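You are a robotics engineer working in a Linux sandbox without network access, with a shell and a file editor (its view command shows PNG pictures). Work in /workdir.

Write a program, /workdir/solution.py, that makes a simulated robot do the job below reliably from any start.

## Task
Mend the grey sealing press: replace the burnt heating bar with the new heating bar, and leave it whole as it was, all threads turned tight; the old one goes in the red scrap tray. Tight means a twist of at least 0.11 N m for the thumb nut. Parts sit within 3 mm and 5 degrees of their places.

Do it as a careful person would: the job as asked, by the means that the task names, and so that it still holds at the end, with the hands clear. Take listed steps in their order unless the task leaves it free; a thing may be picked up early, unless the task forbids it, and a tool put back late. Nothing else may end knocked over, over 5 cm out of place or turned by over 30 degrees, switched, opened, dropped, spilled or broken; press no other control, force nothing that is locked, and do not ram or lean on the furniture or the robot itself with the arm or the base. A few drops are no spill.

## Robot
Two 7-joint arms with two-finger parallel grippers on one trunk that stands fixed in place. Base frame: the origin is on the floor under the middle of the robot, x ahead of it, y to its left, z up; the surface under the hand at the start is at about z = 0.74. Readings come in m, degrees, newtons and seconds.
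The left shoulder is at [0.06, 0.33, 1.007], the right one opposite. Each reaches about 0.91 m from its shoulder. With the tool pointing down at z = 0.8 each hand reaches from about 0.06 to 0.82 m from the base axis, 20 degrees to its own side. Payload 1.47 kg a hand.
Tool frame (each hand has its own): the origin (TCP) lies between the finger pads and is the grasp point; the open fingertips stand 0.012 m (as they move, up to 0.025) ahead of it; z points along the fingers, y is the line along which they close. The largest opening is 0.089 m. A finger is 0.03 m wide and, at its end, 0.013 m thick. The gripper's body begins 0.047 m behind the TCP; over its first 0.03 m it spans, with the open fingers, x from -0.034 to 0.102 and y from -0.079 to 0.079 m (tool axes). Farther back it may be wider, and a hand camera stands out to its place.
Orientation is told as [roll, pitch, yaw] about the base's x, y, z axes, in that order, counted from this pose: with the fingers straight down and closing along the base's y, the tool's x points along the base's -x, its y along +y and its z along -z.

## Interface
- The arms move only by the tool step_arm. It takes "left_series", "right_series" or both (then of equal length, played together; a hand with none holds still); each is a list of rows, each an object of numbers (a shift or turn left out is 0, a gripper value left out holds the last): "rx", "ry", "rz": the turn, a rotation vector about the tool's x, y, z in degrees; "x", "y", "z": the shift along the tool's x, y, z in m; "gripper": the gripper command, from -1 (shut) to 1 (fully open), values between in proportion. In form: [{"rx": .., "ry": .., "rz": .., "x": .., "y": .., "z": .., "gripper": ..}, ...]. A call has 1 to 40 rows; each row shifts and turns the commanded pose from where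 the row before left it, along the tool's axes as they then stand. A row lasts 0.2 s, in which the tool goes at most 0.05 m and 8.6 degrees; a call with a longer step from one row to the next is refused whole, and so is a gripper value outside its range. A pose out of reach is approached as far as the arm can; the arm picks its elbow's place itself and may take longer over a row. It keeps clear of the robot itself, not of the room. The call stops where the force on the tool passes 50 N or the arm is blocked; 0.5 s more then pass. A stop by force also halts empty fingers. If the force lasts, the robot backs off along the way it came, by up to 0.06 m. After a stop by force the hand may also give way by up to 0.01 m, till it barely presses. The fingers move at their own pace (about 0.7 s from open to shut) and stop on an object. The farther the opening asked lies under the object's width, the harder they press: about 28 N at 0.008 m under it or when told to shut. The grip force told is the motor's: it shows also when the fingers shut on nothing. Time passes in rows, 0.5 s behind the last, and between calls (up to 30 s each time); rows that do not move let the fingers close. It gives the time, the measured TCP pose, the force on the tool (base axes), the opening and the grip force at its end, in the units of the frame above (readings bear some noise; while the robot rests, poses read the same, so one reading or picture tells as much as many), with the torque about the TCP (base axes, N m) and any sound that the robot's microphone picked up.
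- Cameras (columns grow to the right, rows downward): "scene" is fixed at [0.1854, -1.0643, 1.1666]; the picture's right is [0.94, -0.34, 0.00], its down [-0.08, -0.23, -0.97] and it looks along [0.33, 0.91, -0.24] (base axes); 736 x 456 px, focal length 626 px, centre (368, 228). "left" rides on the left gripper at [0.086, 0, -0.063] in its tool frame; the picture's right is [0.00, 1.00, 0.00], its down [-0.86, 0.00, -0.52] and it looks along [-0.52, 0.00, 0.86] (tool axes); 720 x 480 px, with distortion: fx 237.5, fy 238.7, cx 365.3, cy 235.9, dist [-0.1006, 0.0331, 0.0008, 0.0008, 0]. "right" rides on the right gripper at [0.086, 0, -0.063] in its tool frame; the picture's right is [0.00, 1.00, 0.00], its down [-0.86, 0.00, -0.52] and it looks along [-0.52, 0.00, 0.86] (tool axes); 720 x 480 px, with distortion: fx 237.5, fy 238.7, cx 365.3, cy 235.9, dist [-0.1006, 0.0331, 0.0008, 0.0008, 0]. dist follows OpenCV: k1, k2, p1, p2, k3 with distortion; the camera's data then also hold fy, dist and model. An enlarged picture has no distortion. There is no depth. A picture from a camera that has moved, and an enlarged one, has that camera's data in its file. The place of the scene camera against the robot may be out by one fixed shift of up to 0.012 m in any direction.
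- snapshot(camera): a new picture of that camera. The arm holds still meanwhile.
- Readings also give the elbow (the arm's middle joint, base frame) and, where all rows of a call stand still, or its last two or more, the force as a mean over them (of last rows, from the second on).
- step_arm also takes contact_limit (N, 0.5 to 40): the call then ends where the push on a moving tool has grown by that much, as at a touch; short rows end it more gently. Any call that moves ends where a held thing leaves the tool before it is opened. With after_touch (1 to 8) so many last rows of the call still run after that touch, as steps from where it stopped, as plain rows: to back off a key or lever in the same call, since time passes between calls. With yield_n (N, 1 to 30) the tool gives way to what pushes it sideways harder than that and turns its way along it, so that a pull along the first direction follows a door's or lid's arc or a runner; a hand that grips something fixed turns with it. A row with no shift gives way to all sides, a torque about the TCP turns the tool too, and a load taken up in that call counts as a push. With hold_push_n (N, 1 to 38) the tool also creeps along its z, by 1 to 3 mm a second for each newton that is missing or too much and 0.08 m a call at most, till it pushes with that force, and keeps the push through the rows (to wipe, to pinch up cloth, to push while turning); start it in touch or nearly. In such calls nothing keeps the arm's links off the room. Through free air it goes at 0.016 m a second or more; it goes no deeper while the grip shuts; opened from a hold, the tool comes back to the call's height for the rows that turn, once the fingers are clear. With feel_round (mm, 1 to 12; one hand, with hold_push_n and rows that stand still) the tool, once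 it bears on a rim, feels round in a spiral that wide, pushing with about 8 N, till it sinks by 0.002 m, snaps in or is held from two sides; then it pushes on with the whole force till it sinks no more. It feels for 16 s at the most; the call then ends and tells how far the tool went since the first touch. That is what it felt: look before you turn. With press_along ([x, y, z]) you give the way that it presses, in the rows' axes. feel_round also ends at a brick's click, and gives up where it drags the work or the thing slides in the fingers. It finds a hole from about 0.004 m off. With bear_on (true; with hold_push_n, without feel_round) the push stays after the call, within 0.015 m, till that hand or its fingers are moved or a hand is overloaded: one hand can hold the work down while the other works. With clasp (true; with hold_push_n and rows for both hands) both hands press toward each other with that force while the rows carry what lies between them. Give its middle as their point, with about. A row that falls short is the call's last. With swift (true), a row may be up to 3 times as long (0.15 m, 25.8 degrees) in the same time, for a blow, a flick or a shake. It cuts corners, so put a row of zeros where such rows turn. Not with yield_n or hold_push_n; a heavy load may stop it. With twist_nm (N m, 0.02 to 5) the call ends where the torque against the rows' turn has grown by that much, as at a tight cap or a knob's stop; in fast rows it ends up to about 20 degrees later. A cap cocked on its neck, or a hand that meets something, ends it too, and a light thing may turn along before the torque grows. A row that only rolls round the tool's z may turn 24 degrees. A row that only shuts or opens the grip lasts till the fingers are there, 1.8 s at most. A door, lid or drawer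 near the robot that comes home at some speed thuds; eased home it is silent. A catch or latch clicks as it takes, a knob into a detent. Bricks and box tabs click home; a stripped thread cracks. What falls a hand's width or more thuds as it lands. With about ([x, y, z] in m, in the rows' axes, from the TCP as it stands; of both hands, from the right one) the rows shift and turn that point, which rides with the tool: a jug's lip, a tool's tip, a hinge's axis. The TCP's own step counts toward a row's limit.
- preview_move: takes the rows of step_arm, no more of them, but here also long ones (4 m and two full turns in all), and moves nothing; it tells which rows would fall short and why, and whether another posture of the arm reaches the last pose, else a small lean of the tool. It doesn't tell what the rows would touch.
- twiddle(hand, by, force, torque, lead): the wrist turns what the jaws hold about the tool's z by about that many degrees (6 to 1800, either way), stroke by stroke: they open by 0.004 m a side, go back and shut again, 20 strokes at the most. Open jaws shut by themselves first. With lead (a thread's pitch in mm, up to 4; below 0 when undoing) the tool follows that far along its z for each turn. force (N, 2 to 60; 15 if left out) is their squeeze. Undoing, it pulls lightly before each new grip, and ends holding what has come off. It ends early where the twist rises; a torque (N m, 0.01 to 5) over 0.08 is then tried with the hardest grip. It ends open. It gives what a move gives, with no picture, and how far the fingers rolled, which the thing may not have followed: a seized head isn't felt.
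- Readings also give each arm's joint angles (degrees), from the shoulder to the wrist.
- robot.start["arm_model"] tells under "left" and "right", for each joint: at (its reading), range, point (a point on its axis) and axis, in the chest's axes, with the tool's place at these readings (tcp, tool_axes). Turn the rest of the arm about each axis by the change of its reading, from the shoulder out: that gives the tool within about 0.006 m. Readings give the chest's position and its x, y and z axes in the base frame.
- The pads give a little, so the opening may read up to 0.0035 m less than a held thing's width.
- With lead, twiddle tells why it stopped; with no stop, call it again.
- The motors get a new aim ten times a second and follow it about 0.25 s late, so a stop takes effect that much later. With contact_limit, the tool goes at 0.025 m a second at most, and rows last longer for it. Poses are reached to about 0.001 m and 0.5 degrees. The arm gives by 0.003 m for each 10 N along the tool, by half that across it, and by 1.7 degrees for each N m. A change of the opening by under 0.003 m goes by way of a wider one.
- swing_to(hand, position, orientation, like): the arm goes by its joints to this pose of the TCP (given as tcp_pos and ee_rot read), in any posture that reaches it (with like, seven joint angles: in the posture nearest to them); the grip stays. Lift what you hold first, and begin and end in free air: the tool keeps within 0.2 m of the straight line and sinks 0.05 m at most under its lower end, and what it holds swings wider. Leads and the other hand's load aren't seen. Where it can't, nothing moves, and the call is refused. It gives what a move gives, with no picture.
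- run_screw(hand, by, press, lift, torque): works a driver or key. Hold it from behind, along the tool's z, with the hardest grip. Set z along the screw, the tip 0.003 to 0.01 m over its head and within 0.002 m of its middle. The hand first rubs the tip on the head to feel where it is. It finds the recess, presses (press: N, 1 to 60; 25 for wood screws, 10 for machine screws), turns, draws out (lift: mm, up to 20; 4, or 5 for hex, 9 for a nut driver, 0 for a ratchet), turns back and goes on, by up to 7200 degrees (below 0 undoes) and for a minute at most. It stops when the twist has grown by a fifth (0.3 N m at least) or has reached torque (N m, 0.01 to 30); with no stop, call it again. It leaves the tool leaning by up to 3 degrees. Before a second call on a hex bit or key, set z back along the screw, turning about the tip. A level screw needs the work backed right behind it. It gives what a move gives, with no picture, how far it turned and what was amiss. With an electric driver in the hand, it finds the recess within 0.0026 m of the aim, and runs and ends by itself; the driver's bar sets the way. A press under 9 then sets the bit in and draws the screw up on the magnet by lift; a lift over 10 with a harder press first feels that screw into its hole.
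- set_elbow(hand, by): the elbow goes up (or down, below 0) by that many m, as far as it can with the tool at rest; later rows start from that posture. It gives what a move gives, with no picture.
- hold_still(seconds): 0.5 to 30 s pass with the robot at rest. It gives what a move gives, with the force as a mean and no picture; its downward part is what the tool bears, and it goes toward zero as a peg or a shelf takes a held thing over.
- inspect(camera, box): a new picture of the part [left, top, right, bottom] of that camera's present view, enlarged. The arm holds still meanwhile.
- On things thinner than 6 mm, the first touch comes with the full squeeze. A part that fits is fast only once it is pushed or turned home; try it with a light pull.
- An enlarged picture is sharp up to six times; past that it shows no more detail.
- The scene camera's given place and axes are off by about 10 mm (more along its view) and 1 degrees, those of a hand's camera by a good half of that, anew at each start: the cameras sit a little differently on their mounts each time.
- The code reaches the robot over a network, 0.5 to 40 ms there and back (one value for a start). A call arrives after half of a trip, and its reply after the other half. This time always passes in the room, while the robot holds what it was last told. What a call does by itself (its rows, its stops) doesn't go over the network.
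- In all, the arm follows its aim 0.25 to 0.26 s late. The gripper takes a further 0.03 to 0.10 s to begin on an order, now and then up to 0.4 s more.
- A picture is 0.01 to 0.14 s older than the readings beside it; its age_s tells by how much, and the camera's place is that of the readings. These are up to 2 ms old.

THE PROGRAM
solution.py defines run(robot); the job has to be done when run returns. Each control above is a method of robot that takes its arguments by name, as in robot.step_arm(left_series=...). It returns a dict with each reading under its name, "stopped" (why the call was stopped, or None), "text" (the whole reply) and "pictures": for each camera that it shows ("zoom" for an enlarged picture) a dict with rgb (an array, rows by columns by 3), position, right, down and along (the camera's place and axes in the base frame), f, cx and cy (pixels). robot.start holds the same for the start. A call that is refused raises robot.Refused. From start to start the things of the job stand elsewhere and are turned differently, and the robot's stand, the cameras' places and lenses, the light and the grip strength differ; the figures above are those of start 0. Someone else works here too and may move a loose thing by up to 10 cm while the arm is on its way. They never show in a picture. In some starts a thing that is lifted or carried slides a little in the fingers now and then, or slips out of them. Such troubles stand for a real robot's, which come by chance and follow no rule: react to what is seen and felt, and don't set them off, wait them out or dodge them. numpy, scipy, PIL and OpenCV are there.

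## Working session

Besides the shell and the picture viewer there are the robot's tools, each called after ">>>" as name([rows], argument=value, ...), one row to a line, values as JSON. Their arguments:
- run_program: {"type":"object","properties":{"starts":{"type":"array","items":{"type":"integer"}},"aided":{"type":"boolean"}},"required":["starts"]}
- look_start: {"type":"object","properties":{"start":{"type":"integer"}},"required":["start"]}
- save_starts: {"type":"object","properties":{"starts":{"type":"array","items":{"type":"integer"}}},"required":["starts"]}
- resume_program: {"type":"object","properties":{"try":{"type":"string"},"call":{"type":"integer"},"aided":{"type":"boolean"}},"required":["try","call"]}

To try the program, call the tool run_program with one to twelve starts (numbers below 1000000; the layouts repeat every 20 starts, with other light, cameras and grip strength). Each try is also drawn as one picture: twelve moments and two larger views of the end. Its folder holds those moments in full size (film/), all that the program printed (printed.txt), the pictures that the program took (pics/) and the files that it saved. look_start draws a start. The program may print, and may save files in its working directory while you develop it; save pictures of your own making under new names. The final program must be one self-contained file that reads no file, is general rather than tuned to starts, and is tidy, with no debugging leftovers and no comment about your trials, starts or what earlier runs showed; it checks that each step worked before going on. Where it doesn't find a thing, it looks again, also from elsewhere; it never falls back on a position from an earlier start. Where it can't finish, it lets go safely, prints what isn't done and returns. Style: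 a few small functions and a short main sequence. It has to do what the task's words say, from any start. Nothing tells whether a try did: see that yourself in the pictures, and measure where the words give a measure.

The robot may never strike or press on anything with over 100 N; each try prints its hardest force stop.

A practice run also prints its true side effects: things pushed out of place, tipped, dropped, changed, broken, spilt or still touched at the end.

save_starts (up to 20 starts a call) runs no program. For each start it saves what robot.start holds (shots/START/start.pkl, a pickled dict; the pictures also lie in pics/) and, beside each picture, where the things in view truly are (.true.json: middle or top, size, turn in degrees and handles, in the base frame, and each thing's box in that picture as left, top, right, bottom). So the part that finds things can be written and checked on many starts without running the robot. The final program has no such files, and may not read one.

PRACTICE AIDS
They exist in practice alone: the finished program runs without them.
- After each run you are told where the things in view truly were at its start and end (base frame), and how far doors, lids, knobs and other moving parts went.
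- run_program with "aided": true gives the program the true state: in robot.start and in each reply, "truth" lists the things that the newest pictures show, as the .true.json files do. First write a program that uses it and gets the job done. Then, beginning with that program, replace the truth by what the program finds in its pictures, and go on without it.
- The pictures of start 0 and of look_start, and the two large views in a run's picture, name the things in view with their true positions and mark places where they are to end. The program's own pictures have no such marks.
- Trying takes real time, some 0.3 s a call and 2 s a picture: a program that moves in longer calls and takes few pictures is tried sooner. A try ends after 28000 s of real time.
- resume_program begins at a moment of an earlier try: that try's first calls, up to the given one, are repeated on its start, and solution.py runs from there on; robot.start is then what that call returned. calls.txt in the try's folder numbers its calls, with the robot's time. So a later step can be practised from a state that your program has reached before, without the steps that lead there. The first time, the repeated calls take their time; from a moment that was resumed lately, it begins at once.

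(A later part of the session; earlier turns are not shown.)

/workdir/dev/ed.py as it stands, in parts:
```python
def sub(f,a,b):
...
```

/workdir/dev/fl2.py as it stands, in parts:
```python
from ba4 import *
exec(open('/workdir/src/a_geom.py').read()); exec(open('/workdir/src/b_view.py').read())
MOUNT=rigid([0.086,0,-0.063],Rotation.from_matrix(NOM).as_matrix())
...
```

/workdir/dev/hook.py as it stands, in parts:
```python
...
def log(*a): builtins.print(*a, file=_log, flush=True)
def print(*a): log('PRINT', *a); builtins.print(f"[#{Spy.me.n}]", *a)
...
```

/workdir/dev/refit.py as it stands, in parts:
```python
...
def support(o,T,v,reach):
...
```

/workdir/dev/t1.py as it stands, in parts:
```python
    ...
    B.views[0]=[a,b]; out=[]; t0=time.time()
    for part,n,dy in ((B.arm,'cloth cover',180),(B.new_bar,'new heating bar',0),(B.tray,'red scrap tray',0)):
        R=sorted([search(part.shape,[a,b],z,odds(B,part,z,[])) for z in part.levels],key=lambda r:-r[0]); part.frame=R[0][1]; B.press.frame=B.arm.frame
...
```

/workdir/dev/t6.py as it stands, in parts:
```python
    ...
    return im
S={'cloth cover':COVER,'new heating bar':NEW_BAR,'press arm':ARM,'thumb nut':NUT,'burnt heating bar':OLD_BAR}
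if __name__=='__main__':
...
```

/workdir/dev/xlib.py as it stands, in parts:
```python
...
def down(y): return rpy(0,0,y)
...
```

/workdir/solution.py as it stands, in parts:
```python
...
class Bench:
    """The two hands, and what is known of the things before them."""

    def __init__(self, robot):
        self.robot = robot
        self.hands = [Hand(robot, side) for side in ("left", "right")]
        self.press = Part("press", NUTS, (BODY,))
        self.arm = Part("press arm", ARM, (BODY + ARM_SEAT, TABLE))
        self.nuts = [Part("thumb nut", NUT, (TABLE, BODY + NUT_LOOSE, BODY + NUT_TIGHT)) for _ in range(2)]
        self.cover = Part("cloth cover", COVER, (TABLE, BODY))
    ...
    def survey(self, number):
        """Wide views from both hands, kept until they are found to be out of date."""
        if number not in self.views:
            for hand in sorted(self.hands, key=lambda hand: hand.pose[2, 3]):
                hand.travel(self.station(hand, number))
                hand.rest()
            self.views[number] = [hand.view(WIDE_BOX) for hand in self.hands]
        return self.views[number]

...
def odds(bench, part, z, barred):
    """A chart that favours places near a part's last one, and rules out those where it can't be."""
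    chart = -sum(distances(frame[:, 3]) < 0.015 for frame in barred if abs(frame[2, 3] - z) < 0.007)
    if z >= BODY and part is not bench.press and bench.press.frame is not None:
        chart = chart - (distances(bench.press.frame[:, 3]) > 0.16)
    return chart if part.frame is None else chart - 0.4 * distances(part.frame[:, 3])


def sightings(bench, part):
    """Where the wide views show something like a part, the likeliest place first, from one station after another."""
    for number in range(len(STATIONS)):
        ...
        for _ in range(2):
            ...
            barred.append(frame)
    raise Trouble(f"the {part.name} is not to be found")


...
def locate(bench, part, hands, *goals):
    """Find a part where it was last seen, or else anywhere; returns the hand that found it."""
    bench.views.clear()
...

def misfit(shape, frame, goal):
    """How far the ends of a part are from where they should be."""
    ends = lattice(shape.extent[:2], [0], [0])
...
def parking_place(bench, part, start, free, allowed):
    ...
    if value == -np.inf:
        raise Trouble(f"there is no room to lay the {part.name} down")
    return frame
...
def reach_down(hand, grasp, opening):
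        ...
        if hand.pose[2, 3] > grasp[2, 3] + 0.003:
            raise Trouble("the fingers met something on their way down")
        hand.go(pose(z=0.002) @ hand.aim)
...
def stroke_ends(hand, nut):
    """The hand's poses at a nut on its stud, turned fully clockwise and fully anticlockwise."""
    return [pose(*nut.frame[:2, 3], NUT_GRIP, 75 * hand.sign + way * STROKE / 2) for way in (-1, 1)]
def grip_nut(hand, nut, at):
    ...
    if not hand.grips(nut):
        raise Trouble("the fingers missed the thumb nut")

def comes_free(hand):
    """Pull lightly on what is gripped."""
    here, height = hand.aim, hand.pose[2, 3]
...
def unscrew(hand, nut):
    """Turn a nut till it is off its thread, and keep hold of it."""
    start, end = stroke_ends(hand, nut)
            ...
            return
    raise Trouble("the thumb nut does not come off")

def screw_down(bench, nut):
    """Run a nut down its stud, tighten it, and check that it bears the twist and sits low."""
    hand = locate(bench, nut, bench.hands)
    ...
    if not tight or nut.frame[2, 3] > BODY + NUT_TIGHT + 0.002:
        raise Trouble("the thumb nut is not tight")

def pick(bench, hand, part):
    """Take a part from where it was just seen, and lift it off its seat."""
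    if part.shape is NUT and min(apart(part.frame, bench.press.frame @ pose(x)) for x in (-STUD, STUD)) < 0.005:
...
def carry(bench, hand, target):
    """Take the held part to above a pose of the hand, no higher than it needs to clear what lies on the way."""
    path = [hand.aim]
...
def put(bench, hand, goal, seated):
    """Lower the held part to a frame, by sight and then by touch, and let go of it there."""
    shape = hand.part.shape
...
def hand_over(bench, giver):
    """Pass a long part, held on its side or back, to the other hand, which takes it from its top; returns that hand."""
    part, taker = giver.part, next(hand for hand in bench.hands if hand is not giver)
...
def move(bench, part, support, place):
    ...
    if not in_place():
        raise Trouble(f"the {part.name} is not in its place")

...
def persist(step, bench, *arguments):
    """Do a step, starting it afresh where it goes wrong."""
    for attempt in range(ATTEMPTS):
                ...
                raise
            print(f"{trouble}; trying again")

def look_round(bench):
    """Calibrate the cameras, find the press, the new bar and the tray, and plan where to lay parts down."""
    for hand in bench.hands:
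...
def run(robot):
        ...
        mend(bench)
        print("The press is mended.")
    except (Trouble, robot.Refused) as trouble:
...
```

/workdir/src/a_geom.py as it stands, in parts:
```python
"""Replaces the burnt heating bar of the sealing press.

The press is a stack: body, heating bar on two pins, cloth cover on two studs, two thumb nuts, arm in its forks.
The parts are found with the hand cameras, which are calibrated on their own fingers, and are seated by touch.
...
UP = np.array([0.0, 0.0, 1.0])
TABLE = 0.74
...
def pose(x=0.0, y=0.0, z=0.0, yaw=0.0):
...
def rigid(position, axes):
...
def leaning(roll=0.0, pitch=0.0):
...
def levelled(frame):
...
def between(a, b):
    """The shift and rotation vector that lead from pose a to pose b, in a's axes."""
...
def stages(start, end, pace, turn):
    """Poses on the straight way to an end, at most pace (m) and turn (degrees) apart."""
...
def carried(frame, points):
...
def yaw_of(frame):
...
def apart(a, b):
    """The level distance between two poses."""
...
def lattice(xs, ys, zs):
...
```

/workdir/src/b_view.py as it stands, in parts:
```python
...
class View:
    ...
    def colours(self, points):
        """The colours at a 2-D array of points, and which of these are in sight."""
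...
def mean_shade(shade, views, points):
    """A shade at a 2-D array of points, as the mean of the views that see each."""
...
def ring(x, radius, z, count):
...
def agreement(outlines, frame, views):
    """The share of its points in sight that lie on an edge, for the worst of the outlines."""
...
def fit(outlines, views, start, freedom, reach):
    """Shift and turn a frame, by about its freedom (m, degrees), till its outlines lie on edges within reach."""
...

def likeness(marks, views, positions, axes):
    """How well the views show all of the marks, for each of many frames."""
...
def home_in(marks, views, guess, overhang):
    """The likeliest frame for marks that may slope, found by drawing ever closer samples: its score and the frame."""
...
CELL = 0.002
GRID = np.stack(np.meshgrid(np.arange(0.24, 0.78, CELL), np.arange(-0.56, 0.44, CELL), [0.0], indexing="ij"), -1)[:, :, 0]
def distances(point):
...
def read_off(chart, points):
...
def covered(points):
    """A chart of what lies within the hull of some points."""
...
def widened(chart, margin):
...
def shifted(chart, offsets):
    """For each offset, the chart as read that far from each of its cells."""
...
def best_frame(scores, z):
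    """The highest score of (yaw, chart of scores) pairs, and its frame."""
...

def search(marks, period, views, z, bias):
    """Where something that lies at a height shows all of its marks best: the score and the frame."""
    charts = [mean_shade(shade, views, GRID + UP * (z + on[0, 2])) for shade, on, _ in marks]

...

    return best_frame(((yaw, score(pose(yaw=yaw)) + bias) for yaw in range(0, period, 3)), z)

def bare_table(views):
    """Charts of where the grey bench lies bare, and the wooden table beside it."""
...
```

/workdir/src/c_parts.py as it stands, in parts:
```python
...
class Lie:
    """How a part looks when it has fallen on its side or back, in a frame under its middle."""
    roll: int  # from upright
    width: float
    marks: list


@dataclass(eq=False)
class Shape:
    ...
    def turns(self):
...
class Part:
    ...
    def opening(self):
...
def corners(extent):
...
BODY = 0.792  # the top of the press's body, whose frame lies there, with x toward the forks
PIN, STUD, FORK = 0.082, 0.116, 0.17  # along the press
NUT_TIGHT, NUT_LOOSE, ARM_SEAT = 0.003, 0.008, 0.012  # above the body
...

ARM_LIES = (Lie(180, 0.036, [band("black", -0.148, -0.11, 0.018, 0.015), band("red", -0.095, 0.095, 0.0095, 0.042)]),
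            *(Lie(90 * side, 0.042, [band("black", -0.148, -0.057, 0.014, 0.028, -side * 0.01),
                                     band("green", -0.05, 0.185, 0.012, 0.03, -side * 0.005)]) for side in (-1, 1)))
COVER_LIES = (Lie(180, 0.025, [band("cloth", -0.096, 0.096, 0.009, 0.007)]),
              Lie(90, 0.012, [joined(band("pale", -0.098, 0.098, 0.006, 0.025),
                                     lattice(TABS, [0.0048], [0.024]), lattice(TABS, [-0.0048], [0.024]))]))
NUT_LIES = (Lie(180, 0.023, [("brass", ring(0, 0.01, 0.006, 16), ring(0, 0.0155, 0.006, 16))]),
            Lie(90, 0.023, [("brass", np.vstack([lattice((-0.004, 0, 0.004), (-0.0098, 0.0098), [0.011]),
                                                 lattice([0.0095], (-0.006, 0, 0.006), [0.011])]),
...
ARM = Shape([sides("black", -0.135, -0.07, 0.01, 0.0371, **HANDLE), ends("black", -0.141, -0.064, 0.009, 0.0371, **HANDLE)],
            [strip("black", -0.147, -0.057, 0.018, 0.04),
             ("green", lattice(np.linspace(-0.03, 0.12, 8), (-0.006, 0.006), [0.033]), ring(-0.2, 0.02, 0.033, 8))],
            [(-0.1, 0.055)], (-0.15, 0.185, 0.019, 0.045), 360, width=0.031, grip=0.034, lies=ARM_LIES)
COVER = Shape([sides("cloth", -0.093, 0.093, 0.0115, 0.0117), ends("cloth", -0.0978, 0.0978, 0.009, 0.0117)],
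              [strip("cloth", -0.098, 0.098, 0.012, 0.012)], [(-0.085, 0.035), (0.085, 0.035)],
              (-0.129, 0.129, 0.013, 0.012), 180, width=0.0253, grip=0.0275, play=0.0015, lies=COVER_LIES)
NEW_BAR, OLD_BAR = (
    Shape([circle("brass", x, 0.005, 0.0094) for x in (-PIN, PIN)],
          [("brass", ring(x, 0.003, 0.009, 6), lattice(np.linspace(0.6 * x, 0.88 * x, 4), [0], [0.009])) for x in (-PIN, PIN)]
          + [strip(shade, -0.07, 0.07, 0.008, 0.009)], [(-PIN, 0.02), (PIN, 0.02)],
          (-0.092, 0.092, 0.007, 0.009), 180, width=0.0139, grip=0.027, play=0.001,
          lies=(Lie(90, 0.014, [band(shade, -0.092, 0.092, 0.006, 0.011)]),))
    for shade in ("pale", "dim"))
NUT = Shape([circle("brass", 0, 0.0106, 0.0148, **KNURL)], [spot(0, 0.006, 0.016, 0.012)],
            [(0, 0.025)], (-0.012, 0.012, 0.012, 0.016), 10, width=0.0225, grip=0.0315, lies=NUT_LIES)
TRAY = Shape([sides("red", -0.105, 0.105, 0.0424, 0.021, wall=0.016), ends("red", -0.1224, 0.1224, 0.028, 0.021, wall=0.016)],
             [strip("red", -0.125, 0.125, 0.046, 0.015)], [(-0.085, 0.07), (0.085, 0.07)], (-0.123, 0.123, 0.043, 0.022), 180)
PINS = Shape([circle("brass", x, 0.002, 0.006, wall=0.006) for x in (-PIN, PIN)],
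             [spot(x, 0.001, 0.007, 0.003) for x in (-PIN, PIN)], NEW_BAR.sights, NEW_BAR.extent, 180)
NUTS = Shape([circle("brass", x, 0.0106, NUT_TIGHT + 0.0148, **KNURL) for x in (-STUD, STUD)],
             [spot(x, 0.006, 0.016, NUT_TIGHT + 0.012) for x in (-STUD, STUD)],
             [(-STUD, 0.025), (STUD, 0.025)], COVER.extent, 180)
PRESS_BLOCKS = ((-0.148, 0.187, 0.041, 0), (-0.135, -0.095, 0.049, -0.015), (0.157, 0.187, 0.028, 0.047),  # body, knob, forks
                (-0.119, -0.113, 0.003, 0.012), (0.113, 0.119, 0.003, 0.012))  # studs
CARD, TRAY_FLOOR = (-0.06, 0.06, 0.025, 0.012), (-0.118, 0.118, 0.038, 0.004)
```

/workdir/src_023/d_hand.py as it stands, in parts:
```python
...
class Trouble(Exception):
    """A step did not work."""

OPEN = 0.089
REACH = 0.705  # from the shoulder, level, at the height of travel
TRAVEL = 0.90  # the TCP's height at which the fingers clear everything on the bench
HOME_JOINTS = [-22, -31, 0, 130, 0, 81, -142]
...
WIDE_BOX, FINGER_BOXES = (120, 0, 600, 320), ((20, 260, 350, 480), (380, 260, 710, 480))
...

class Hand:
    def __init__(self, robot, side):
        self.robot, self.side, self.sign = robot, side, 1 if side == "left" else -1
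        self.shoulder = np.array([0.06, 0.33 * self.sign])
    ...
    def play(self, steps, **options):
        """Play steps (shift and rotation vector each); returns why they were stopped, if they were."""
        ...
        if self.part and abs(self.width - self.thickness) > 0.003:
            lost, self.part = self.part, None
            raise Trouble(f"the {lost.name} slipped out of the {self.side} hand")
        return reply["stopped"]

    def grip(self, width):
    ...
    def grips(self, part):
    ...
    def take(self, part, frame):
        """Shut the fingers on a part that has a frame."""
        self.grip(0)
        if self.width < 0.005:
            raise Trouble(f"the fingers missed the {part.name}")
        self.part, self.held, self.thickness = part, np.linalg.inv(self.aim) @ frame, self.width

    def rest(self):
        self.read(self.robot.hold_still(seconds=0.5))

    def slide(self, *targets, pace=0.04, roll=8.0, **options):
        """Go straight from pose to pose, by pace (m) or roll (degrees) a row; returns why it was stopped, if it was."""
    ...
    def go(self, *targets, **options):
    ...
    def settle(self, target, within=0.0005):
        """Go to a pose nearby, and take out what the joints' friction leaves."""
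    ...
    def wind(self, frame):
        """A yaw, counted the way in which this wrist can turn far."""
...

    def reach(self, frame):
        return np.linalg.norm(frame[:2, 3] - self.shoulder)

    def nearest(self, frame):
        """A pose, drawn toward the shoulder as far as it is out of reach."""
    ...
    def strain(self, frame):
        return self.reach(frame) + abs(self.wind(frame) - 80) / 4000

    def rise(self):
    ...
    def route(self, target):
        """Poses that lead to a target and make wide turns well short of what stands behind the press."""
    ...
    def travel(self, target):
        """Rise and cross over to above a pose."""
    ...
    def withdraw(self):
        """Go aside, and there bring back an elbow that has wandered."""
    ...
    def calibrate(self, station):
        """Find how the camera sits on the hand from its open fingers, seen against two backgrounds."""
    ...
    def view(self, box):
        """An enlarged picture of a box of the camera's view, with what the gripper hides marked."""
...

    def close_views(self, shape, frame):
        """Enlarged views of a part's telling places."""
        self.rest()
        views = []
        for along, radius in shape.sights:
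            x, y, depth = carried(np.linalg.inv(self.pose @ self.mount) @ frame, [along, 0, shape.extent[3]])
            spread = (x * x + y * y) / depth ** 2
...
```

```bash
cd /workdir; python - <<'E'
import sys; sys.path.insert(0,'dev')
from ed import sub
sub('c_parts.py','''    width: float
    marks: list
''','''    width: float
    contrast: float  # the likeness to expect of its marks
    marks: list
''')
sub('c_parts.py','Lie(180, 0.036, [','Lie(180, 0.036, 0.7, [')
sub('c_parts.py','Lie(90 * side, 0.042, [','Lie(90 * side, 0.042, 0.6, [')
sub('c_parts.py','Lie(180, 0.025, [','Lie(180, 0.025, 0.95, [')
sub('c_parts.py','Lie(90, 0.012, [','Lie(90, 0.012, 0.5, [')
sub('c_parts.py','Lie(180, 0.023, [','Lie(180, 0.023, 0.8, [')
sub('c_parts.py','Lie(90, 0.023, [','Lie(90, 0.023, 0.8, [')
sub('c_parts.py','Lie(90, 0.014, [','Lie(90, 0.014, 0.6, [')
sub('b_view.py','''def search(marks, period, views, z, bias):
    """Where something that lies at a height shows all of its marks best: the score and the frame."""
''','''def search(marks, period, views, z, bias, contrast=1.0):
    """Where something that lies at a height shows all of its marks best: the score and the frame."""
''')
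sub('b_view.py','score(pose(yaw=yaw)) + bias','score(pose(yaw=yaw)) / contrast + bias')
sub('b_view.py','range(0, period, 3)','range(0, period, 3 if period > 90 else period)')
sub('b_view.py','''def likeness(marks, views''','''def roughness(views, frame, half_side):
    """How much the brightness varies from millimetre to millimetre over a square, in the calmest view."""
    span = np.arange(-half_side, half_side, 0.001)
    points = carried(frame, lattice(span, span, [0])).reshape(len(span), -1, 3)
    return min(np.hypot(*np.gradient(np.log(view.colours(points)[0][..., 0] + 0.02))).mean() for view in views)


def likeness(marks, views''')
# ---- hand
sub('d_hand.py','''            lost, self.part = self.part, None
''','''            lost, self.part = self.part, None
            lost.frame = self.pose @ self.held
''')
sub('d_hand.py','''        """Shut the fingers on a part that has a frame."""
        self.grip(0)
        if self.width < 0.005:
            raise Trouble(f"the fingers missed the {part.name}")
        self.part, self.held, self.thickness = part, np.linalg.inv(self.aim) @ frame, self.width
''','''        """Shut the fingers on a part that has a frame."""
        if self.width > part.shape.width + 0.002 or part.lie:
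            self.grip(0)
        if self.width < 0.005 or not (part.lie or self.grips(part)):
            raise Trouble(f"the fingers missed the {part.name}")
        self.part, self.thickness = part, self.width
        self.held = np.linalg.inv(rigid(self.pose[:3, 3], self.aim[:3, :3])) @ frame
        self.held[1, 3] = 0
''')
sub('d_hand.py','''    def reach(self, frame):
        return np.linalg.norm(frame[:2, 3] - self.shoulder)
''','''    def reach(self, frame):
        """From the shoulder to the wrist."""
        return np.linalg.norm(carried(frame, 0.2 * UP)[:2] - self.shoulder)
''')
sub('d_hand.py','''        return self.reach(frame) + abs(self.wind(frame) - 80) / 4000
''','''        reach = self.reach(frame)
        return max(reach, 0.7 - reach) + (reach > REACH + 0.03) + abs(self.wind(frame) - 80) / 4000
''')
sub('d_hand.py','''    def close_views(self, shape, frame):
        """Enlarged views of a part's telling places."""
        self.rest()
        views = []
        for along, radius in shape.sights:
''','''    def close_views(self, shape, frame, sights):
        """Enlarged views of places along a part."""
        self.rest()
        views = []
        for along, radius in sights:
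''')
sub('d_hand.py','''

class Hand:''','''

def gripper_underside(opening):
    """Points on the fingertips, the knuckles, the gripper's body and the wrist, in the hand's frame."""
    pads, square = opening / 2 * np.array([-1, 1]), np.linspace(-0.06, 0.06, 7)
    return np.vstack([lattice(np.linspace(-0.013, 0.013, 4), np.r_[pads, pads + (-0.008, 0.008)], [-TIP]),
                      lattice((-0.012, 0, 0.012), pads + (-0.023, 0.023), [0.02]),
                      lattice(np.linspace(-0.102, 0.034, 8), square, [0.047]), lattice(square, square, (0.12, 0.2))])


class Hand:''')
sub('d_hand.py','''OPEN = 0.089
''','''OPEN = 0.089
TIP = 0.0265  # the fingertips' reach past the TCP, when they are nearly shut
''')
E
cat > src/e_job.py <<'E'


# ---------------------------------------------------------------- the bench, and the room on it

STATIONS = ((0.52, 0.2, 1.08, 0), (0.62, 0.17, 1.08, -90), (0.47, 0.12, 1.02, 0), (0.58, 0.26, 1.04, 0))  # of the left hand


class Bench:
    """The two hands, and what is known of the things before them."""

    def __init__(self, robot):
        self.robot = robot
        self.hands = [Hand(robot, side) for side in ("left", "right")]
        self.press = Part("press", NUTS, (BODY,))
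        self.arm = Part("press arm", ARM, (BODY + ARM_SEAT, TABLE))
        self.nuts = [Part("thumb nut", NUT, (TABLE, BODY + NUT_LOOSE, BODY + NUT_TIGHT)) for _ in range(2)]
        self.cover = Part("cloth cover", COVER, (TABLE, BODY))
        self.new_bar = Part("new heating bar", NEW_BAR, (TABLE + CARD[3], TABLE, BODY))
        self.old_bar = Part("burnt heating bar", OLD_BAR, (TABLE + TRAY_FLOOR[3], TABLE, BODY))
        self.parts = [self.arm, *self.nuts, self.cover, self.new_bar, self.old_bar]
        self.tray = Part("scrap tray", TRAY, (TABLE,))
        self.views = {}
        self.grey = self.wood = self.bay = self.ground = None  # charts of the table

    def station(self, hand, number):
        x, y, z, yaw = STATIONS[number]
        return pose(x, y * hand.sign, z, yaw * hand.sign)

    def survey(self, number):
        """Wide views from both hands, kept until they are found to be out of date."""
        if number not in self.views:
            for hand in sorted(self.hands, key=lambda hand: hand.pose[2, 3]):
                hand.travel(self.station(hand, number))
                hand.rest()
            self.views[number] = [hand.view(WIDE_BOX) for hand in self.hands]
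        return self.views[number]

    def make_way(self, hand):
        for other in self.hands:
            if other is not hand or abs(hand.joints[2]) > 45:
                other.withdraw()

    def chart_table(self):
        """Chart the bare table and the press's own bay, which ends at a yellow line; anything else may be tall."""
        views = self.survey(0)
        self.grey, self.wood = bare_table(views)
        yellow = np.median(mean_shade("brass", views, GRID + UP * TABLE), axis=0) * (GRID[0, :, 1] > 0)
        self.bay = GRID[..., 1] < GRID[0, yellow.argmax(), 1]
        flat = covered(np.vstack([GRID[self.grey & self.bay], carried(self.press.frame, corners(PRESS_BLOCKS[0]))]))
        flat = cv2.morphologyEx(np.uint8(flat | self.grey | self.wood), cv2.MORPH_CLOSE, np.ones((15, 15))) > 0
        self.ground = np.where(flat | ~np.maximum.accumulate(flat), TABLE, TABLE + 0.1)
        self.ground[covered(carried(self.new_bar.frame, corners(CARD)))] = TABLE + CARD[3]

    def relief(self, without):
        """A chart of how high everything but one part stands."""
        chart = self.ground.copy()
        for extent in (TRAY.extent, TRAY_FLOOR):
            chart[covered(carried(self.tray.frame, corners(extent)))] = TABLE + extent[3]
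        blocks = [(self.press.frame, extent) for extent in PRESS_BLOCKS]
        blocks += [(part.frame, part.shape.extent) for part in self.parts if part is not without]
        for frame, extent in blocks:
            chart = np.maximum(chart, covered(carried(frame, corners(extent))) * (frame[2, 3] + extent[3]))
        return chart


def crowding(relief, frame, points):
    """How many of a frame's points lie inside something."""
    points = carried(frame, points)
    return np.sum(read_off(relief, points) > points[:, 2] + 0.004)


def parking_place(bench, part, start, hands, reserved=()):
    """The nearest frame on bare table, in reach of the hands, where a part and the fingers round it have room."""
    free = (bench.grey | bench.wood) if part is bench.arm else widened(bench.grey, 0.006) > 0
    free = free & (bench.relief(part) == TABLE)
    for other in reserved:
        free &= ~covered(carried(other.parking, corners(other.shape.extent)))
    room = cv2.distanceTransform(np.pad(np.uint8(free), 1), cv2.DIST_L2, 5)[1:-1, 1:-1] * CELL - part.shape.extent[2]
    allowed = (widened(~bench.bay, 0.09) == 0) & (distances(carried(bench.press.frame, [FORK, 0, 0])) > 0.13)
    allowed &= np.all([distances(hand.shoulder) < REACH - 0.02 for hand in hands], axis=0)
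    cost = distances(start[:, 3]) + 8 * np.maximum(GRID[..., 0] - 0.62, 0)

    def score(turn):
        spine = carried(turn @ pose(yaw=yaw_of(start)), part.shape.spine())
        spare = np.minimum(np.min(shifted(room, spine), axis=0), room - 0.024)
        return np.where(allowed & (spare > 0), 15 * np.minimum(spare, 0.025) - cost, -np.inf)

    return best_frame(((yaw_of(start) + yaw, score(pose(yaw=yaw)) - abs(yaw) / 2000) for yaw in range(-110, 111, 5)), TABLE)


def choose_parking(bench, part, choices, reserved=()):
    """The best parking place for any of several choices of hands."""
    value, frame = max((parking_place(bench, part, part.frame, hands, reserved) for hands in choices), key=lambda pair: pair[0])
    if value == -np.inf:
        raise Trouble(f"there is no room to lay the {part.name} down")
    return frame


# ---------------------------------------------------------------- finding things

LOOSE, FLAT, IN_FINGERS = (0.01, 0.01, 0.003, 1, 1, 5), (0.01, 0.01, 0, 0, 0, 5), (0.001, 0.0005, 0.006, 0.3, 0.3, 0.5)
FALLEN_LEVELS = (TABLE, TABLE + 0.012, TABLE + 0.03, BODY, BODY + 0.012)


def odds(bench, part, z, barred):
    """A chart that favours places near a part's last one, and rules out those where it can't be."""
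    chart = -sum(distances(frame[:, 3]) < 0.015 for frame in barred if abs(frame[2, 3] - z) < 0.02)
    if part.frame is None:
        return chart
    if part in bench.parts:
        chart = chart - (-widened(-bench.relief(part), CELL) > z + 0.008)
    if z >= BODY and part is not bench.press:
        chart = chart - (distances(bench.press.frame[:, 3]) > 0.18)
    return chart - 0.4 * distances(part.frame[:, 3])


def candidates(bench, part, views, fallen, barred):
    """For each way in which a part may stand or lie, its best score and place in wide views."""
    for lie in part.shape.lies if fallen else [None]:
        for z in FALLEN_LEVELS if fallen else part.levels:
            marks, contrast = (lie.marks, lie.contrast) if lie else (part.shape.marks, 1)
            yield *search(marks, part.shape.period, views, z, odds(bench, part, z, barred), contrast), lie


def sightings(bench, part):
    """Where and how the wide views show something like a part, the likeliest first, from one station after another."""
    for number in range(len(STATIONS)):
        for fallen in (False, True) if part.shape.lies and part.frame is not None else (False,):
            barred = []
            for _ in range(2):
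                score, frame, lie = max(candidates(bench, part, bench.survey(number), fallen, barred), key=lambda c: c[0])
                if score < 0.15:
                    break
                if part.frame is not None:
                    frame = min((frame @ turn for turn in part.shape.turns()), key=lambda f: abs(between(part.frame, f)[5]))
                yield frame, lie
                barred.append(frame)
    raise Trouble(f"the {part.name} is not to be found")


def grasp_for(hands, shape, *frames):
    """The hand that gets at a part most easily at all of these frames, and its upright pose for the first of them."""
    def grasps(hand, frame):
        return sorted((levelled(frame) @ turn @ pose(z=shape.grip) for turn in shape.turns()), key=hand.strain)

    hand = min(hands, key=lambda hand: max(hand.strain(grasps(hand, frame)[0]) for frame in frames))
    return hand, grasps(hand, frames[0])[0]


def viewpoints(hand, shape, frame, height):
    """Poses for looking along a part: from the nearer side, from above and from the farther side."""
    grasp = grasp_for([hand], shape, frame)[1]
    above = hand.nearest(pose(*grasp[:2, 3], height, yaw_of(grasp)) @ pose(shape.sights[0][0] + 0.056))
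    near, far = sorted((above @ pose(y=side * 0.06) for side in (-1, 1)), key=hand.reach)
    return near, above, hand.nearest(far)


def look(bench, hand, shape, frame, sights, places):
    bench.make_way(hand)
    views = []
    for viewpoint in places:
        hand.travel(viewpoint)
        views += hand.close_views(shape, frame, sights)
    return views


def inspect(bench, hand, part, guess):
    """The exact frame of a part that stands upright near a guess, or None."""
    shape = part.shape
    views = look(bench, hand, shape, guess, shape.sights, viewpoints(hand, shape, guess, TRAVEL)[:2])
    frame = fit(shape.outlines, views, guess, FLAT if part is bench.press else LOOSE, 0.005)
    level = pose(*frame[:2, 3], min(part.levels, key=lambda z: abs(z - frame[2, 3])), yaw_of(frame))
    if misfit(shape, frame, level) < 0.002:
        frame = fit(shape.outlines, views, level, FLAT, 0.002)
    plain_top = shape is not NUT or roughness(views, frame @ pose(z=shape.extent[3]), 0.007) < 0.05
    return frame if plain_top and agreement(shape.outlines, frame, views) > 0.6 else None


def peer(bench, hand, part, guess):
    """The frame and the lie of a part that lies anyhow near a guess; the lie is None where it isn't there."""
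    shape = part.shape
    views = look(bench, hand, shape, guess, [(0, shape.extent[1] + 0.03)], viewpoints(hand, shape, guess, TRAVEL + 0.03))
    relief = -widened(-bench.relief(part), CELL)
    best = 0.55, guess, None
    for lie, yaw in itertools.product(shape.lies, (0, 180)):
        score, frame = home_in(lie.marks, views, guess @ pose(yaw=yaw), -shape.spine()[0, 0])
        if score / lie.contrast > best[0] and crowding(relief, frame, shape.spine() + 0.004 * UP) < 0.6 * len(shape.spine()):
            best = score / lie.contrast, frame if shape is not NUT else levelled(frame), lie
    return best[1:]


def locate(bench, part, hands, *goals):
    """Find a part where it was last seen, or else anywhere; returns the hand that found it."""
    bench.views.clear()
    for guess, lie in itertools.chain([(part.frame, part.lie)], sightings(bench, part)):
        hand = grasp_for(hands, part.shape, guess, *goals)[0]
        if hand.reach(guess) > REACH:
            hand = grasp_for(bench.hands, part.shape, guess)[0]
        if lie:
            guess, lie = peer(bench, hand, part, guess)
            if not lie:
                continue
        frame = inspect(bench, hand, part, guess)
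        if frame is not None:
            if part is not bench.press or misfit(part.shape, frame, part.frame) > part.shape.play:
                part.frame, part.lie = frame, None
            return hand
        if lie:
            part.frame, part.lie = guess, lie
            return hand


def misfit(shape, frame, goal):
    """How far the ends of a part are from where they should be."""
    ends = shape.spine()[[0, -1]]
    return min(np.linalg.norm(carried(frame @ turn, ends) - carried(goal, ends), axis=1).max() for turn in shape.turns())


# ---------------------------------------------------------------- picking up and putting down

def reach_down(hand, grasp, opening):
    hand.travel(grasp)
    hand.grip(opening)
    hand.go(pose(z=0.025) @ grasp, pace=0.01, contact_limit=10)
    hand.settle(pose(z=0.025) @ grasp, 0.001)
    if hand.slide(grasp, pace=0.004, contact_limit=6):
        if hand.pose[2, 3] > grasp[2, 3] + 0.005:
            raise Trouble("the fingers met something on their way down")
        hand.go(pose(z=0.002) @ hand.aim)


def lift(hand):
    hand.go(pose(z=0.02) @ hand.aim, pace=0.003, contact_limit=14)


def let_go(hand):
    hand.part = None
    if hand.width < OPEN - 0.005:
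        hand.grip(min(OPEN, max(hand.width + 0.012, 0.025)))
    hand.rise()
    hand.grip(OPEN)


def pick(bench, hand, part, grasp):
    """Take a part from where it was just seen, and lift it off its seat."""
    bench.make_way(hand)
    if part.shape is NUT and not part.lie and any(apart(part.frame, bench.press.frame @ pose(x)) < 0.005 for x in (-STUD, STUD)):
        unscrew(hand, part)
        hand.take(part, hand.aim @ pose(z=BODY + NUT_LOOSE - NUT_GRIP))
    else:
        reach_down(hand, grasp, part.opening())
        hand.take(part, part.frame)
    lift(hand)


def carry(bench, hand, target):
    """Take the held part to above a pose of the hand, no higher than it needs to clear what lies on the way."""
    path = [hand.aim]
    for station in hand.route(target):
        path += stages(path[-1], station, 0.02, 7)
    shape, relief = hand.part.shape, widened(bench.relief(hand.part), 0.026)
    lowest = np.vstack([carried(hand.held, shape.spine() - 0.12 * shape.extent[1] * UP), gripper_underside(0)])
    rises = [np.max(read_off(relief, points) - points[:, 2]) + 0.014 for points in (carried(at, lowest) for at in path)]
    heights = np.pad([at[2, 3] + rise for at, rise in zip(path, rises)], 1, "edge")
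    heights = np.max([heights[:-2], heights[1:-1], heights[2:]], axis=0)
    hand.go(*(pose(z=z - at[2, 3]) @ at for at, z in zip(path, heights)), pace=0.025)


def put(bench, hand, goal, seated=False):
    """Lower the held part to a frame, by sight and then by touch, and let go of it there."""
    part, shape, relief = hand.part, hand.part.shape, widened(bench.relief(hand.part), 0.01)

    def trouble(frame):
        at = frame @ np.linalg.inv(hand.held)
        return (hand.strain(at) + abs(hand.wind(at) - hand.wind(hand.aim)) / 3000
                + 0.02 * crowding(relief, at, gripper_underside(hand.width)))

    goal = min((goal @ turn for turn in shape.turns()), key=trouble)
    clear = pose(z=0.035 if shape is ARM else 0.02)
    carry(bench, hand, goal @ np.linalg.inv(hand.held))
    hand.go(clear @ goal @ np.linalg.inv(hand.held), pace=0.01, contact_limit=6)
    if seated:
        views = hand.close_views(shape, hand.pose @ hand.held, shape.sights)
        frame = fit(shape.outlines, views, hand.pose @ hand.held, IN_FINGERS, 0.005)
        if agreement(shape.outlines, frame, views) > 0.2:
            hand.held = np.linalg.inv(hand.pose) @ frame
        hand.settle(clear @ goal @ np.linalg.inv(hand.held))
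    target = goal @ np.linalg.inv(hand.held)
    touched = hand.slide(pose(z=-0.012) @ target, pace=0.002, contact_limit=4)
    if seated and shape is not ARM and hand.pose[2, 3] > target[2, 3] + 0.002:
        hand.play([np.zeros(6)] * 3, hold_push_n=4, feel_round=4)
    if seated and (not touched or hand.pose[2, 3] > target[2, 3] + (0.008 if shape is ARM else 0.003)):
        raise Trouble(f"the {part.name} does not go down into its place")
    part.frame = goal
    let_go(hand)


# ---------------------------------------------------------------- the thumb nuts

STROKE, STROKE_RISE = 130, 0.00029  # degrees, and what the thread gives for them
NUT_GRIP = BODY + 0.0395  # the TCP's height at a nut on its stud: the fingertips just clear the cover


def stroke_ends(hand, nut):
    """The hand's poses at a nut on its stud, turned fully clockwise and fully anticlockwise."""
    return [pose(*nut.frame[:2, 3], NUT_GRIP, 75 * hand.sign + way * STROKE / 2) for way in (-1, 1)]


def grip_nut(hand, nut, at):
    if hand.width < 0.028:
        hand.grip(0.031)
    hand.go(at, roll=19)
    hand.grip(0)
    if not hand.grips(nut):
        raise Trouble("the fingers missed the thumb nut")


def comes_free(hand):
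    """Pull lightly on what is gripped."""
    here, height = hand.aim, hand.pose[2, 3]
    hand.play([np.r_[0.002 * UP, 0, 0, 0]] * 2 + [np.zeros(6)] * 3)
    if hand.force[2] > -2.5 and hand.pose[2, 3] > height + 0.002:
        return True
    hand.go(here)
    return False


def unscrew(hand, nut):
    """Turn a nut till it is off its thread, and keep hold of it."""
    start, end = stroke_ends(hand, nut)
    reach_down(hand, start, 0.035)
    hand.settle(start)
    for count in range(30):
        grip_nut(hand, nut, start)
        hand.go(end, roll=15)
        if nut.frame[2, 3] + (count + 3) * STROKE_RISE > BODY + NUT_LOOSE and comes_free(hand):
            return
    raise Trouble("the thumb nut does not come off")


def screw_down(bench, hand, nut):
    """Run a nut down its stud, tighten it, and check that it bears the twist and sits low."""
    end, start = stroke_ends(hand, nut)
    reach_down(hand, pose(z=0.003) @ start, 0.035)
    hand.settle(pose(z=0.003) @ start)
    for count in range(30):
        rise, push = (0.003, 0.0015) if count < 3 else (0, 0)  # a push starts the thread
        grip_nut(hand, nut, pose(z=rise) @ start)
        if push:
            hand.go(pose(z=rise - push) @ start)
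        if hand.slide(pose(z=rise - push) @ end, roll=12, twist_nm=0.12):
            break
    for _ in range(4):
        grip_nut(hand, nut, start)
        tight = hand.slide(start @ pose(yaw=-60), roll=2, twist_nm=0.19) and abs(np.degrees(between(start, hand.pose)[5])) < 20
        if tight:
            break
    let_go(hand)
    locate(bench, nut, [hand])
    if not tight or nut.frame[2, 3] > BODY + NUT_TIGHT + 0.002:
        raise Trouble("the thumb nut is not tight")


# ---------------------------------------------------------------- parts that have fallen

MEETING = pose(0.42, 0, 0.94)  # where the hands pass a part to each other


def tipped(yaw, lean):
    """A hand's pose at a nut, leaning about the nut's middle."""
    return pose(z=0.008, yaw=yaw) @ leaning(pitch=lean) @ pose(z=NUT.grip - 0.008)


def holds(part):
    """The poses of a hand that takes a part, in the part's frame, each with its drawback."""
    if part.shape is not NUT:
        return [(pose(along, 0, part.shape.grip, yaw), 3 * abs(along))
                for along in (0, -0.02, 0.02, -0.04, 0.04) for yaw in (0, 180)]
    on_side = part.lie is not None and part.lie.roll == 90
    return [(tipped(yaw, lean), on_side * abs(yaw) / 60 + lean / 100)
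            for yaw in range(-180, 180, 15) for lean in ((-20, -10, 0) if part.lie else (0,))]


def best_hold(bench, part, frame, relief):
    """The best way to take a part at a frame: how cramped it is, its drawback, the hand and its pose."""
    underside = gripper_underside(part.opening())
    return min(((crowding(relief, frame @ hold, underside) + 100 * (hand.reach(frame @ hold) > REACH + 0.03),
                 drawback + hand.strain(frame @ hold), hand, frame @ hold)
                for hold, drawback in holds(part) for hand in bench.hands), key=lambda way: way[:2])


def rake(bench, part, relief):
    """Draw a part out of a tight corner, with the shut fingertips on its top."""
    shape, tips = part.shape, gripper_underside(0)
    touches = [levelled(part.frame) @ pose(yaw=yaw) @ pose(-0.006, 0, shape.extent[3] + TIP)
               for yaw in (range(0, 360, 30) if shape is NUT else (-90, 90))]
    hand, touch = min(itertools.product(bench.hands, touches),
                      key=lambda way: 0.1 * crowding(relief, way[1], tips) + way[0].strain(way[1]))

    def trouble(shift):
        swept = sum(crowding(relief, pose(*shift * share) @ part.frame, shape.spine())
                    + crowding(relief, pose(*shift * share) @ touch, tips) for share in (0.3, 0.6, 1))
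        return swept + best_hold(bench, part, pose(*shift) @ part.frame, widened(relief, 0.006))[0] + 20 * np.linalg.norm(shift)

    shift = min(np.vstack([ring(0, distance, 0, 12) for distance in (0.025, 0.04, 0.06)]), key=trouble)
    bench.make_way(hand)
    hand.travel(touch)
    hand.grip(0)
    hand.go(pose(z=0.03) @ touch, pace=0.01, contact_limit=6)
    hand.slide(pose(z=-0.008) @ touch, pace=0.002, contact_limit=3)
    hand.slide(pose(*shift) @ hand.aim, pace=0.003, hold_push_n=6)
    part.frame = pose(*shift) @ part.frame
    hand.rise()
    hand.grip(OPEN)


def hand_over(bench, giver):
    """Pass a long part, held on its side or back, to the other hand, which takes it from its top; returns that hand."""
    part, shape, taker = giver.part, giver.part.shape, next(hand for hand in bench.hands if hand is not giver)
    if abs(giver.width - shape.width) < 0.0025:
        roll, upright = 180, pose(z=shape.extent[3]) @ leaning(roll=180)
    else:
        roll = -90 if part.lie.roll < 0 else 90
        upright = pose(z=shape.width / 2) @ leaning(roll=roll) @ pose(z=-giver.width / 2)
    giver.held = giver.held @ upright
    facing = pose(yaw=180 * (giver.held[1, 2] * giver.sign > -0.5))
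    giver.travel(MEETING @ facing)
    giver.go(MEETING @ leaning(roll=-giver.sign * abs(roll) / 2) @ facing)
    frame, along = giver.aim @ giver.held, np.linalg.inv(giver.held)[0, 3]
    grasp = frame @ pose(along + (0.05 if along < 0.01 else -0.05), 0, shape.grip, 180 * (frame[0, 0] > 0))
    back = pose(z=0.18)
    taker.travel(levelled(grasp @ back))
    taker.grip(shape.width + 0.03)
    taker.go(grasp @ back, grasp @ pose(z=0.05))
    taker.go(grasp, pace=0.005, contact_limit=8)
    taker.take(part, frame)
    giver.part = None
    giver.grip(giver.width + 0.02)
    giver.go(giver.aim @ back, levelled(giver.aim @ back))
    giver.grip(OPEN)
    giver.withdraw()
    taker.go(levelled(grasp))
    return taker


def lay_aside(bench, hand, part):
    """Lay the held part where both hands reach it; one that has fallen is turned toward upright on the way."""
    place = choose_parking(bench, part, [bench.hands])
    if part.lie and part.shape is NUT:
        lean = -np.degrees(np.arcsin(hand.aim[2, 0]))
        hand.held = np.linalg.inv(tipped(0, min(lean + 70, 60)))
    elif part.lie and part is not bench.old_bar and part.frame[2, 2] > 0.997 and part.frame[2, 3] < TABLE + 0.015:
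        hand = hand_over(bench, hand)
    put(bench, hand, place)


# ---------------------------------------------------------------- the job

ATTEMPTS, SHIFTS = 6, 8


def move(bench, part, support, place):
    """Bring a part to a place, given in the frame of a support or else in the base frame; returns the hand that saw it there."""
    def goal():
        return support.frame @ place if support else place

    def upright():
        return not part.lie or support is bench.tray

    def in_place():
        within = 0.028 if support is not bench.press else 0.003 if part is bench.arm else 0.007
        highest = carried(part.frame, part.shape.spine())[:, 2].max()
        return upright() and misfit(part.shape, part.frame, goal()) < within and highest < goal()[2, 3] + within / 3

    for _ in range(SHIFTS):
        hand = locate(bench, part, bench.hands, goal())
        if in_place():
            return hand
        on_press = part.frame[2, 3] > TABLE + 0.02
        direct = upright() and not (on_press and support is bench.press)
        if direct and support:
            locate(bench, support, [hand])
            hand = locate(bench, part, bench.hands, goal())
        relief = widened(bench.relief(part), 0.004)
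        grasps = sorted((part.frame @ turn @ pose(z=part.shape.grip) for turn in part.shape.turns()), key=hand.strain)
        grasps = [grasp for grasp in grasps if on_press or not crowding(relief, grasp, gripper_underside(part.opening()))]
        if direct and upright() and grasps and max(hand.reach(part.frame), hand.reach(goal())) < REACH + 0.03:
            pick(bench, hand, part, grasps[0])
            put(bench, hand, goal(), seated=support is bench.press)
            continue
        cramped, _, hand, grasp = best_hold(bench, part, part.frame, relief)
        if cramped and not on_press:
            rake(bench, part, relief)
        else:
            pick(bench, hand, part, grasp)
            lay_aside(bench, hand, part)
    raise Trouble(f"the {part.name} is not in its place")


def fasten(bench, nut, x):
    screw_down(bench, move(bench, nut, bench.press, pose(x, 0, NUT_LOOSE)), nut)


def empty_hands(bench):
    """Take the fingers off the work, and lay aside what a hand still holds."""
    for hand in sorted(bench.hands, key=lambda hand: hand.part is not None):
        if hand.part:
            bench.make_way(hand)
            lift(hand)
            put(bench, hand, choose_parking(bench, hand.part, [[hand]]))
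        let_go(hand)


def persist(step, bench, *arguments):
    """Do a step, starting it afresh where it goes wrong."""
    for attempt in range(ATTEMPTS):
        try:
            if attempt:
                empty_hands(bench)
            return step(bench, *arguments)
        except (Trouble, bench.robot.Refused) as trouble:
            if attempt == ATTEMPTS - 1:
                raise
            print(f"{trouble}; trying again")


def note_press(bench):
    """Note where the parts are that belong on the press."""
    for nut, x in zip(bench.nuts, (-STUD, STUD)):
        nut.frame = bench.press.frame @ pose(x, 0, NUT_TIGHT)
    bench.cover.frame = bench.old_bar.frame = bench.press.frame


def look_round(bench):
    """Calibrate the cameras, find the press, the new bar and the tray, and plan where to lay parts down."""
    for hand in bench.hands:
        hand.calibrate(bench.station(hand, 0))
    bench.views.clear()
    for part in (bench.arm, bench.new_bar, bench.tray):
        part.frame = None
        part.frame = next(sightings(bench, part))[0]
    bench.press.frame = pose(*bench.arm.frame[:2, 3], BODY, yaw_of(bench.arm.frame))
    note_press(bench)
    bench.chart_table()
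    parked = [bench.cover, bench.arm, *bench.nuts]
    for number, part in enumerate(parked):
        choices = [[hand] for hand in bench.hands if hand.reach(part.frame) < REACH]
        part.parking = choose_parking(bench, part, choices, parked[:number])


def find_press(bench):
    locate(bench, bench.press, bench.hands)
    note_press(bench)


def mend(bench):
    press = bench.press
    persist(look_round, bench)
    persist(move, bench, bench.arm, None, bench.arm.parking)
    persist(find_press, bench)
    for part in (*bench.nuts, bench.cover):
        persist(move, bench, part, None, part.parking)
    persist(move, bench, bench.old_bar, bench.tray, pose(z=TRAY_FLOOR[3]))
    press.shape = PINS
    persist(move, bench, bench.new_bar, press, pose())
    press.shape = NEW_BAR
    persist(move, bench, bench.cover, press, pose())
    press.shape = COVER
    for nut, x in zip(bench.nuts, (-STUD, STUD)):
        persist(fasten, bench, nut, x)
    press.shape = NUTS
    persist(move, bench, bench.arm, press, pose(z=ARM_SEAT))


def clear_hands(bench):
    empty_hands(bench)
    for hand in bench.hands:
        hand.withdraw()


def run(robot):
    bench = Bench(robot)
    for step, outcome in ((mend, "The press is mended"), (lambda bench: persist(clear_hands, bench), "The hands are clear")):
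        try:
            step(bench)
            print(f"{outcome}.")
        except (Trouble, robot.Refused) as trouble:
            print(f"{outcome.replace(' is ', ' is not ').replace(' are ', ' are not ')}: {trouble}.")
E
cat dev/t1.py | head -40
```

```text
from ds import *
import time,sys
C=pickle.load(open('c4.pkl','rb'))
def sv(s,side,tag='survey'):
    p=pics(f'015_start{s}',tag,side)[0]; return View(p,handpose(p)@C[s,side][0],C[s,side][1]),p['truth']
class H: 
    def __init__(s,sign): s.sign=sign; s.shoulder=np.array([0.06,0.33*sign])
    reach=Hand.reach
import types
FAKE=types.SimpleNamespace(start=pickle.load(open('../shots/0/start.pkl','rb')))
ims=[]
for s in range(12):
    (a,ta),(b,tb)=sv(s,'left'),sv(s,'right'); T={t['name']:t for t in ta+tb}
    B=Bench(FAKE)
    B.views[0]=[a,b]; out=[]; t0=time.time()
    for part,n,dy in ((B.arm,'cloth cover',180),(B.new_bar,'new heating bar',0),(B.tray,'red scrap tray',0)):
        R=sorted([search(part.shape,[a,b],z,odds(B,part,z,[])) for z in part.levels],key=lambda r:-r[0]); part.frame=R[0][1]; B.press.frame=B.arm.frame
        t=T[n]; err=lambda f:np.linalg.norm(f[:2,3]-t['centre'][:2])*1000
        out.append(' '.join('%.2f:%d'%(r[0],err(r[1])) for r in R)+' dyaw %d z %.3f'%((yaw_of(part.frame)-t['yaw']-dy+part.shape.period/2)%part.shape.period-part.shape.period/2,part.frame[2,3]))
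    B.press.frame=pose(*B.arm.frame[:2,3],BODY,yaw_of(B.arm.frame)); t1=time.time()
    try: P=plan_parking(B)
    except Trouble as e: print(e); P={}
    print(s,' | '.join(out),'%.1f %.1f'%(t1-t0,time.time()-t1))
    G=GRID+UP*TABLE; im=np.where((GRID[...,1]>0)[...,None],a.colours(G)[0],b.colours(G)[0]); g,w=bare_table([a,b]); im=im*170; im[g|w]*=[0.8,1.1,0.8]; im=np.clip(im,0,255).astype(np.uint8)
    for part,f in P.items(): cv2.polylines(im,[cv2.convexHull(((carried(f,part.shape.box())-GRID[0,0])[:,1::-1]/CELL).astype(np.int32))],True,(0,0,255),2)
    ims.append(im[::-1,::-1])
sheet(ims,3,1.25)
```

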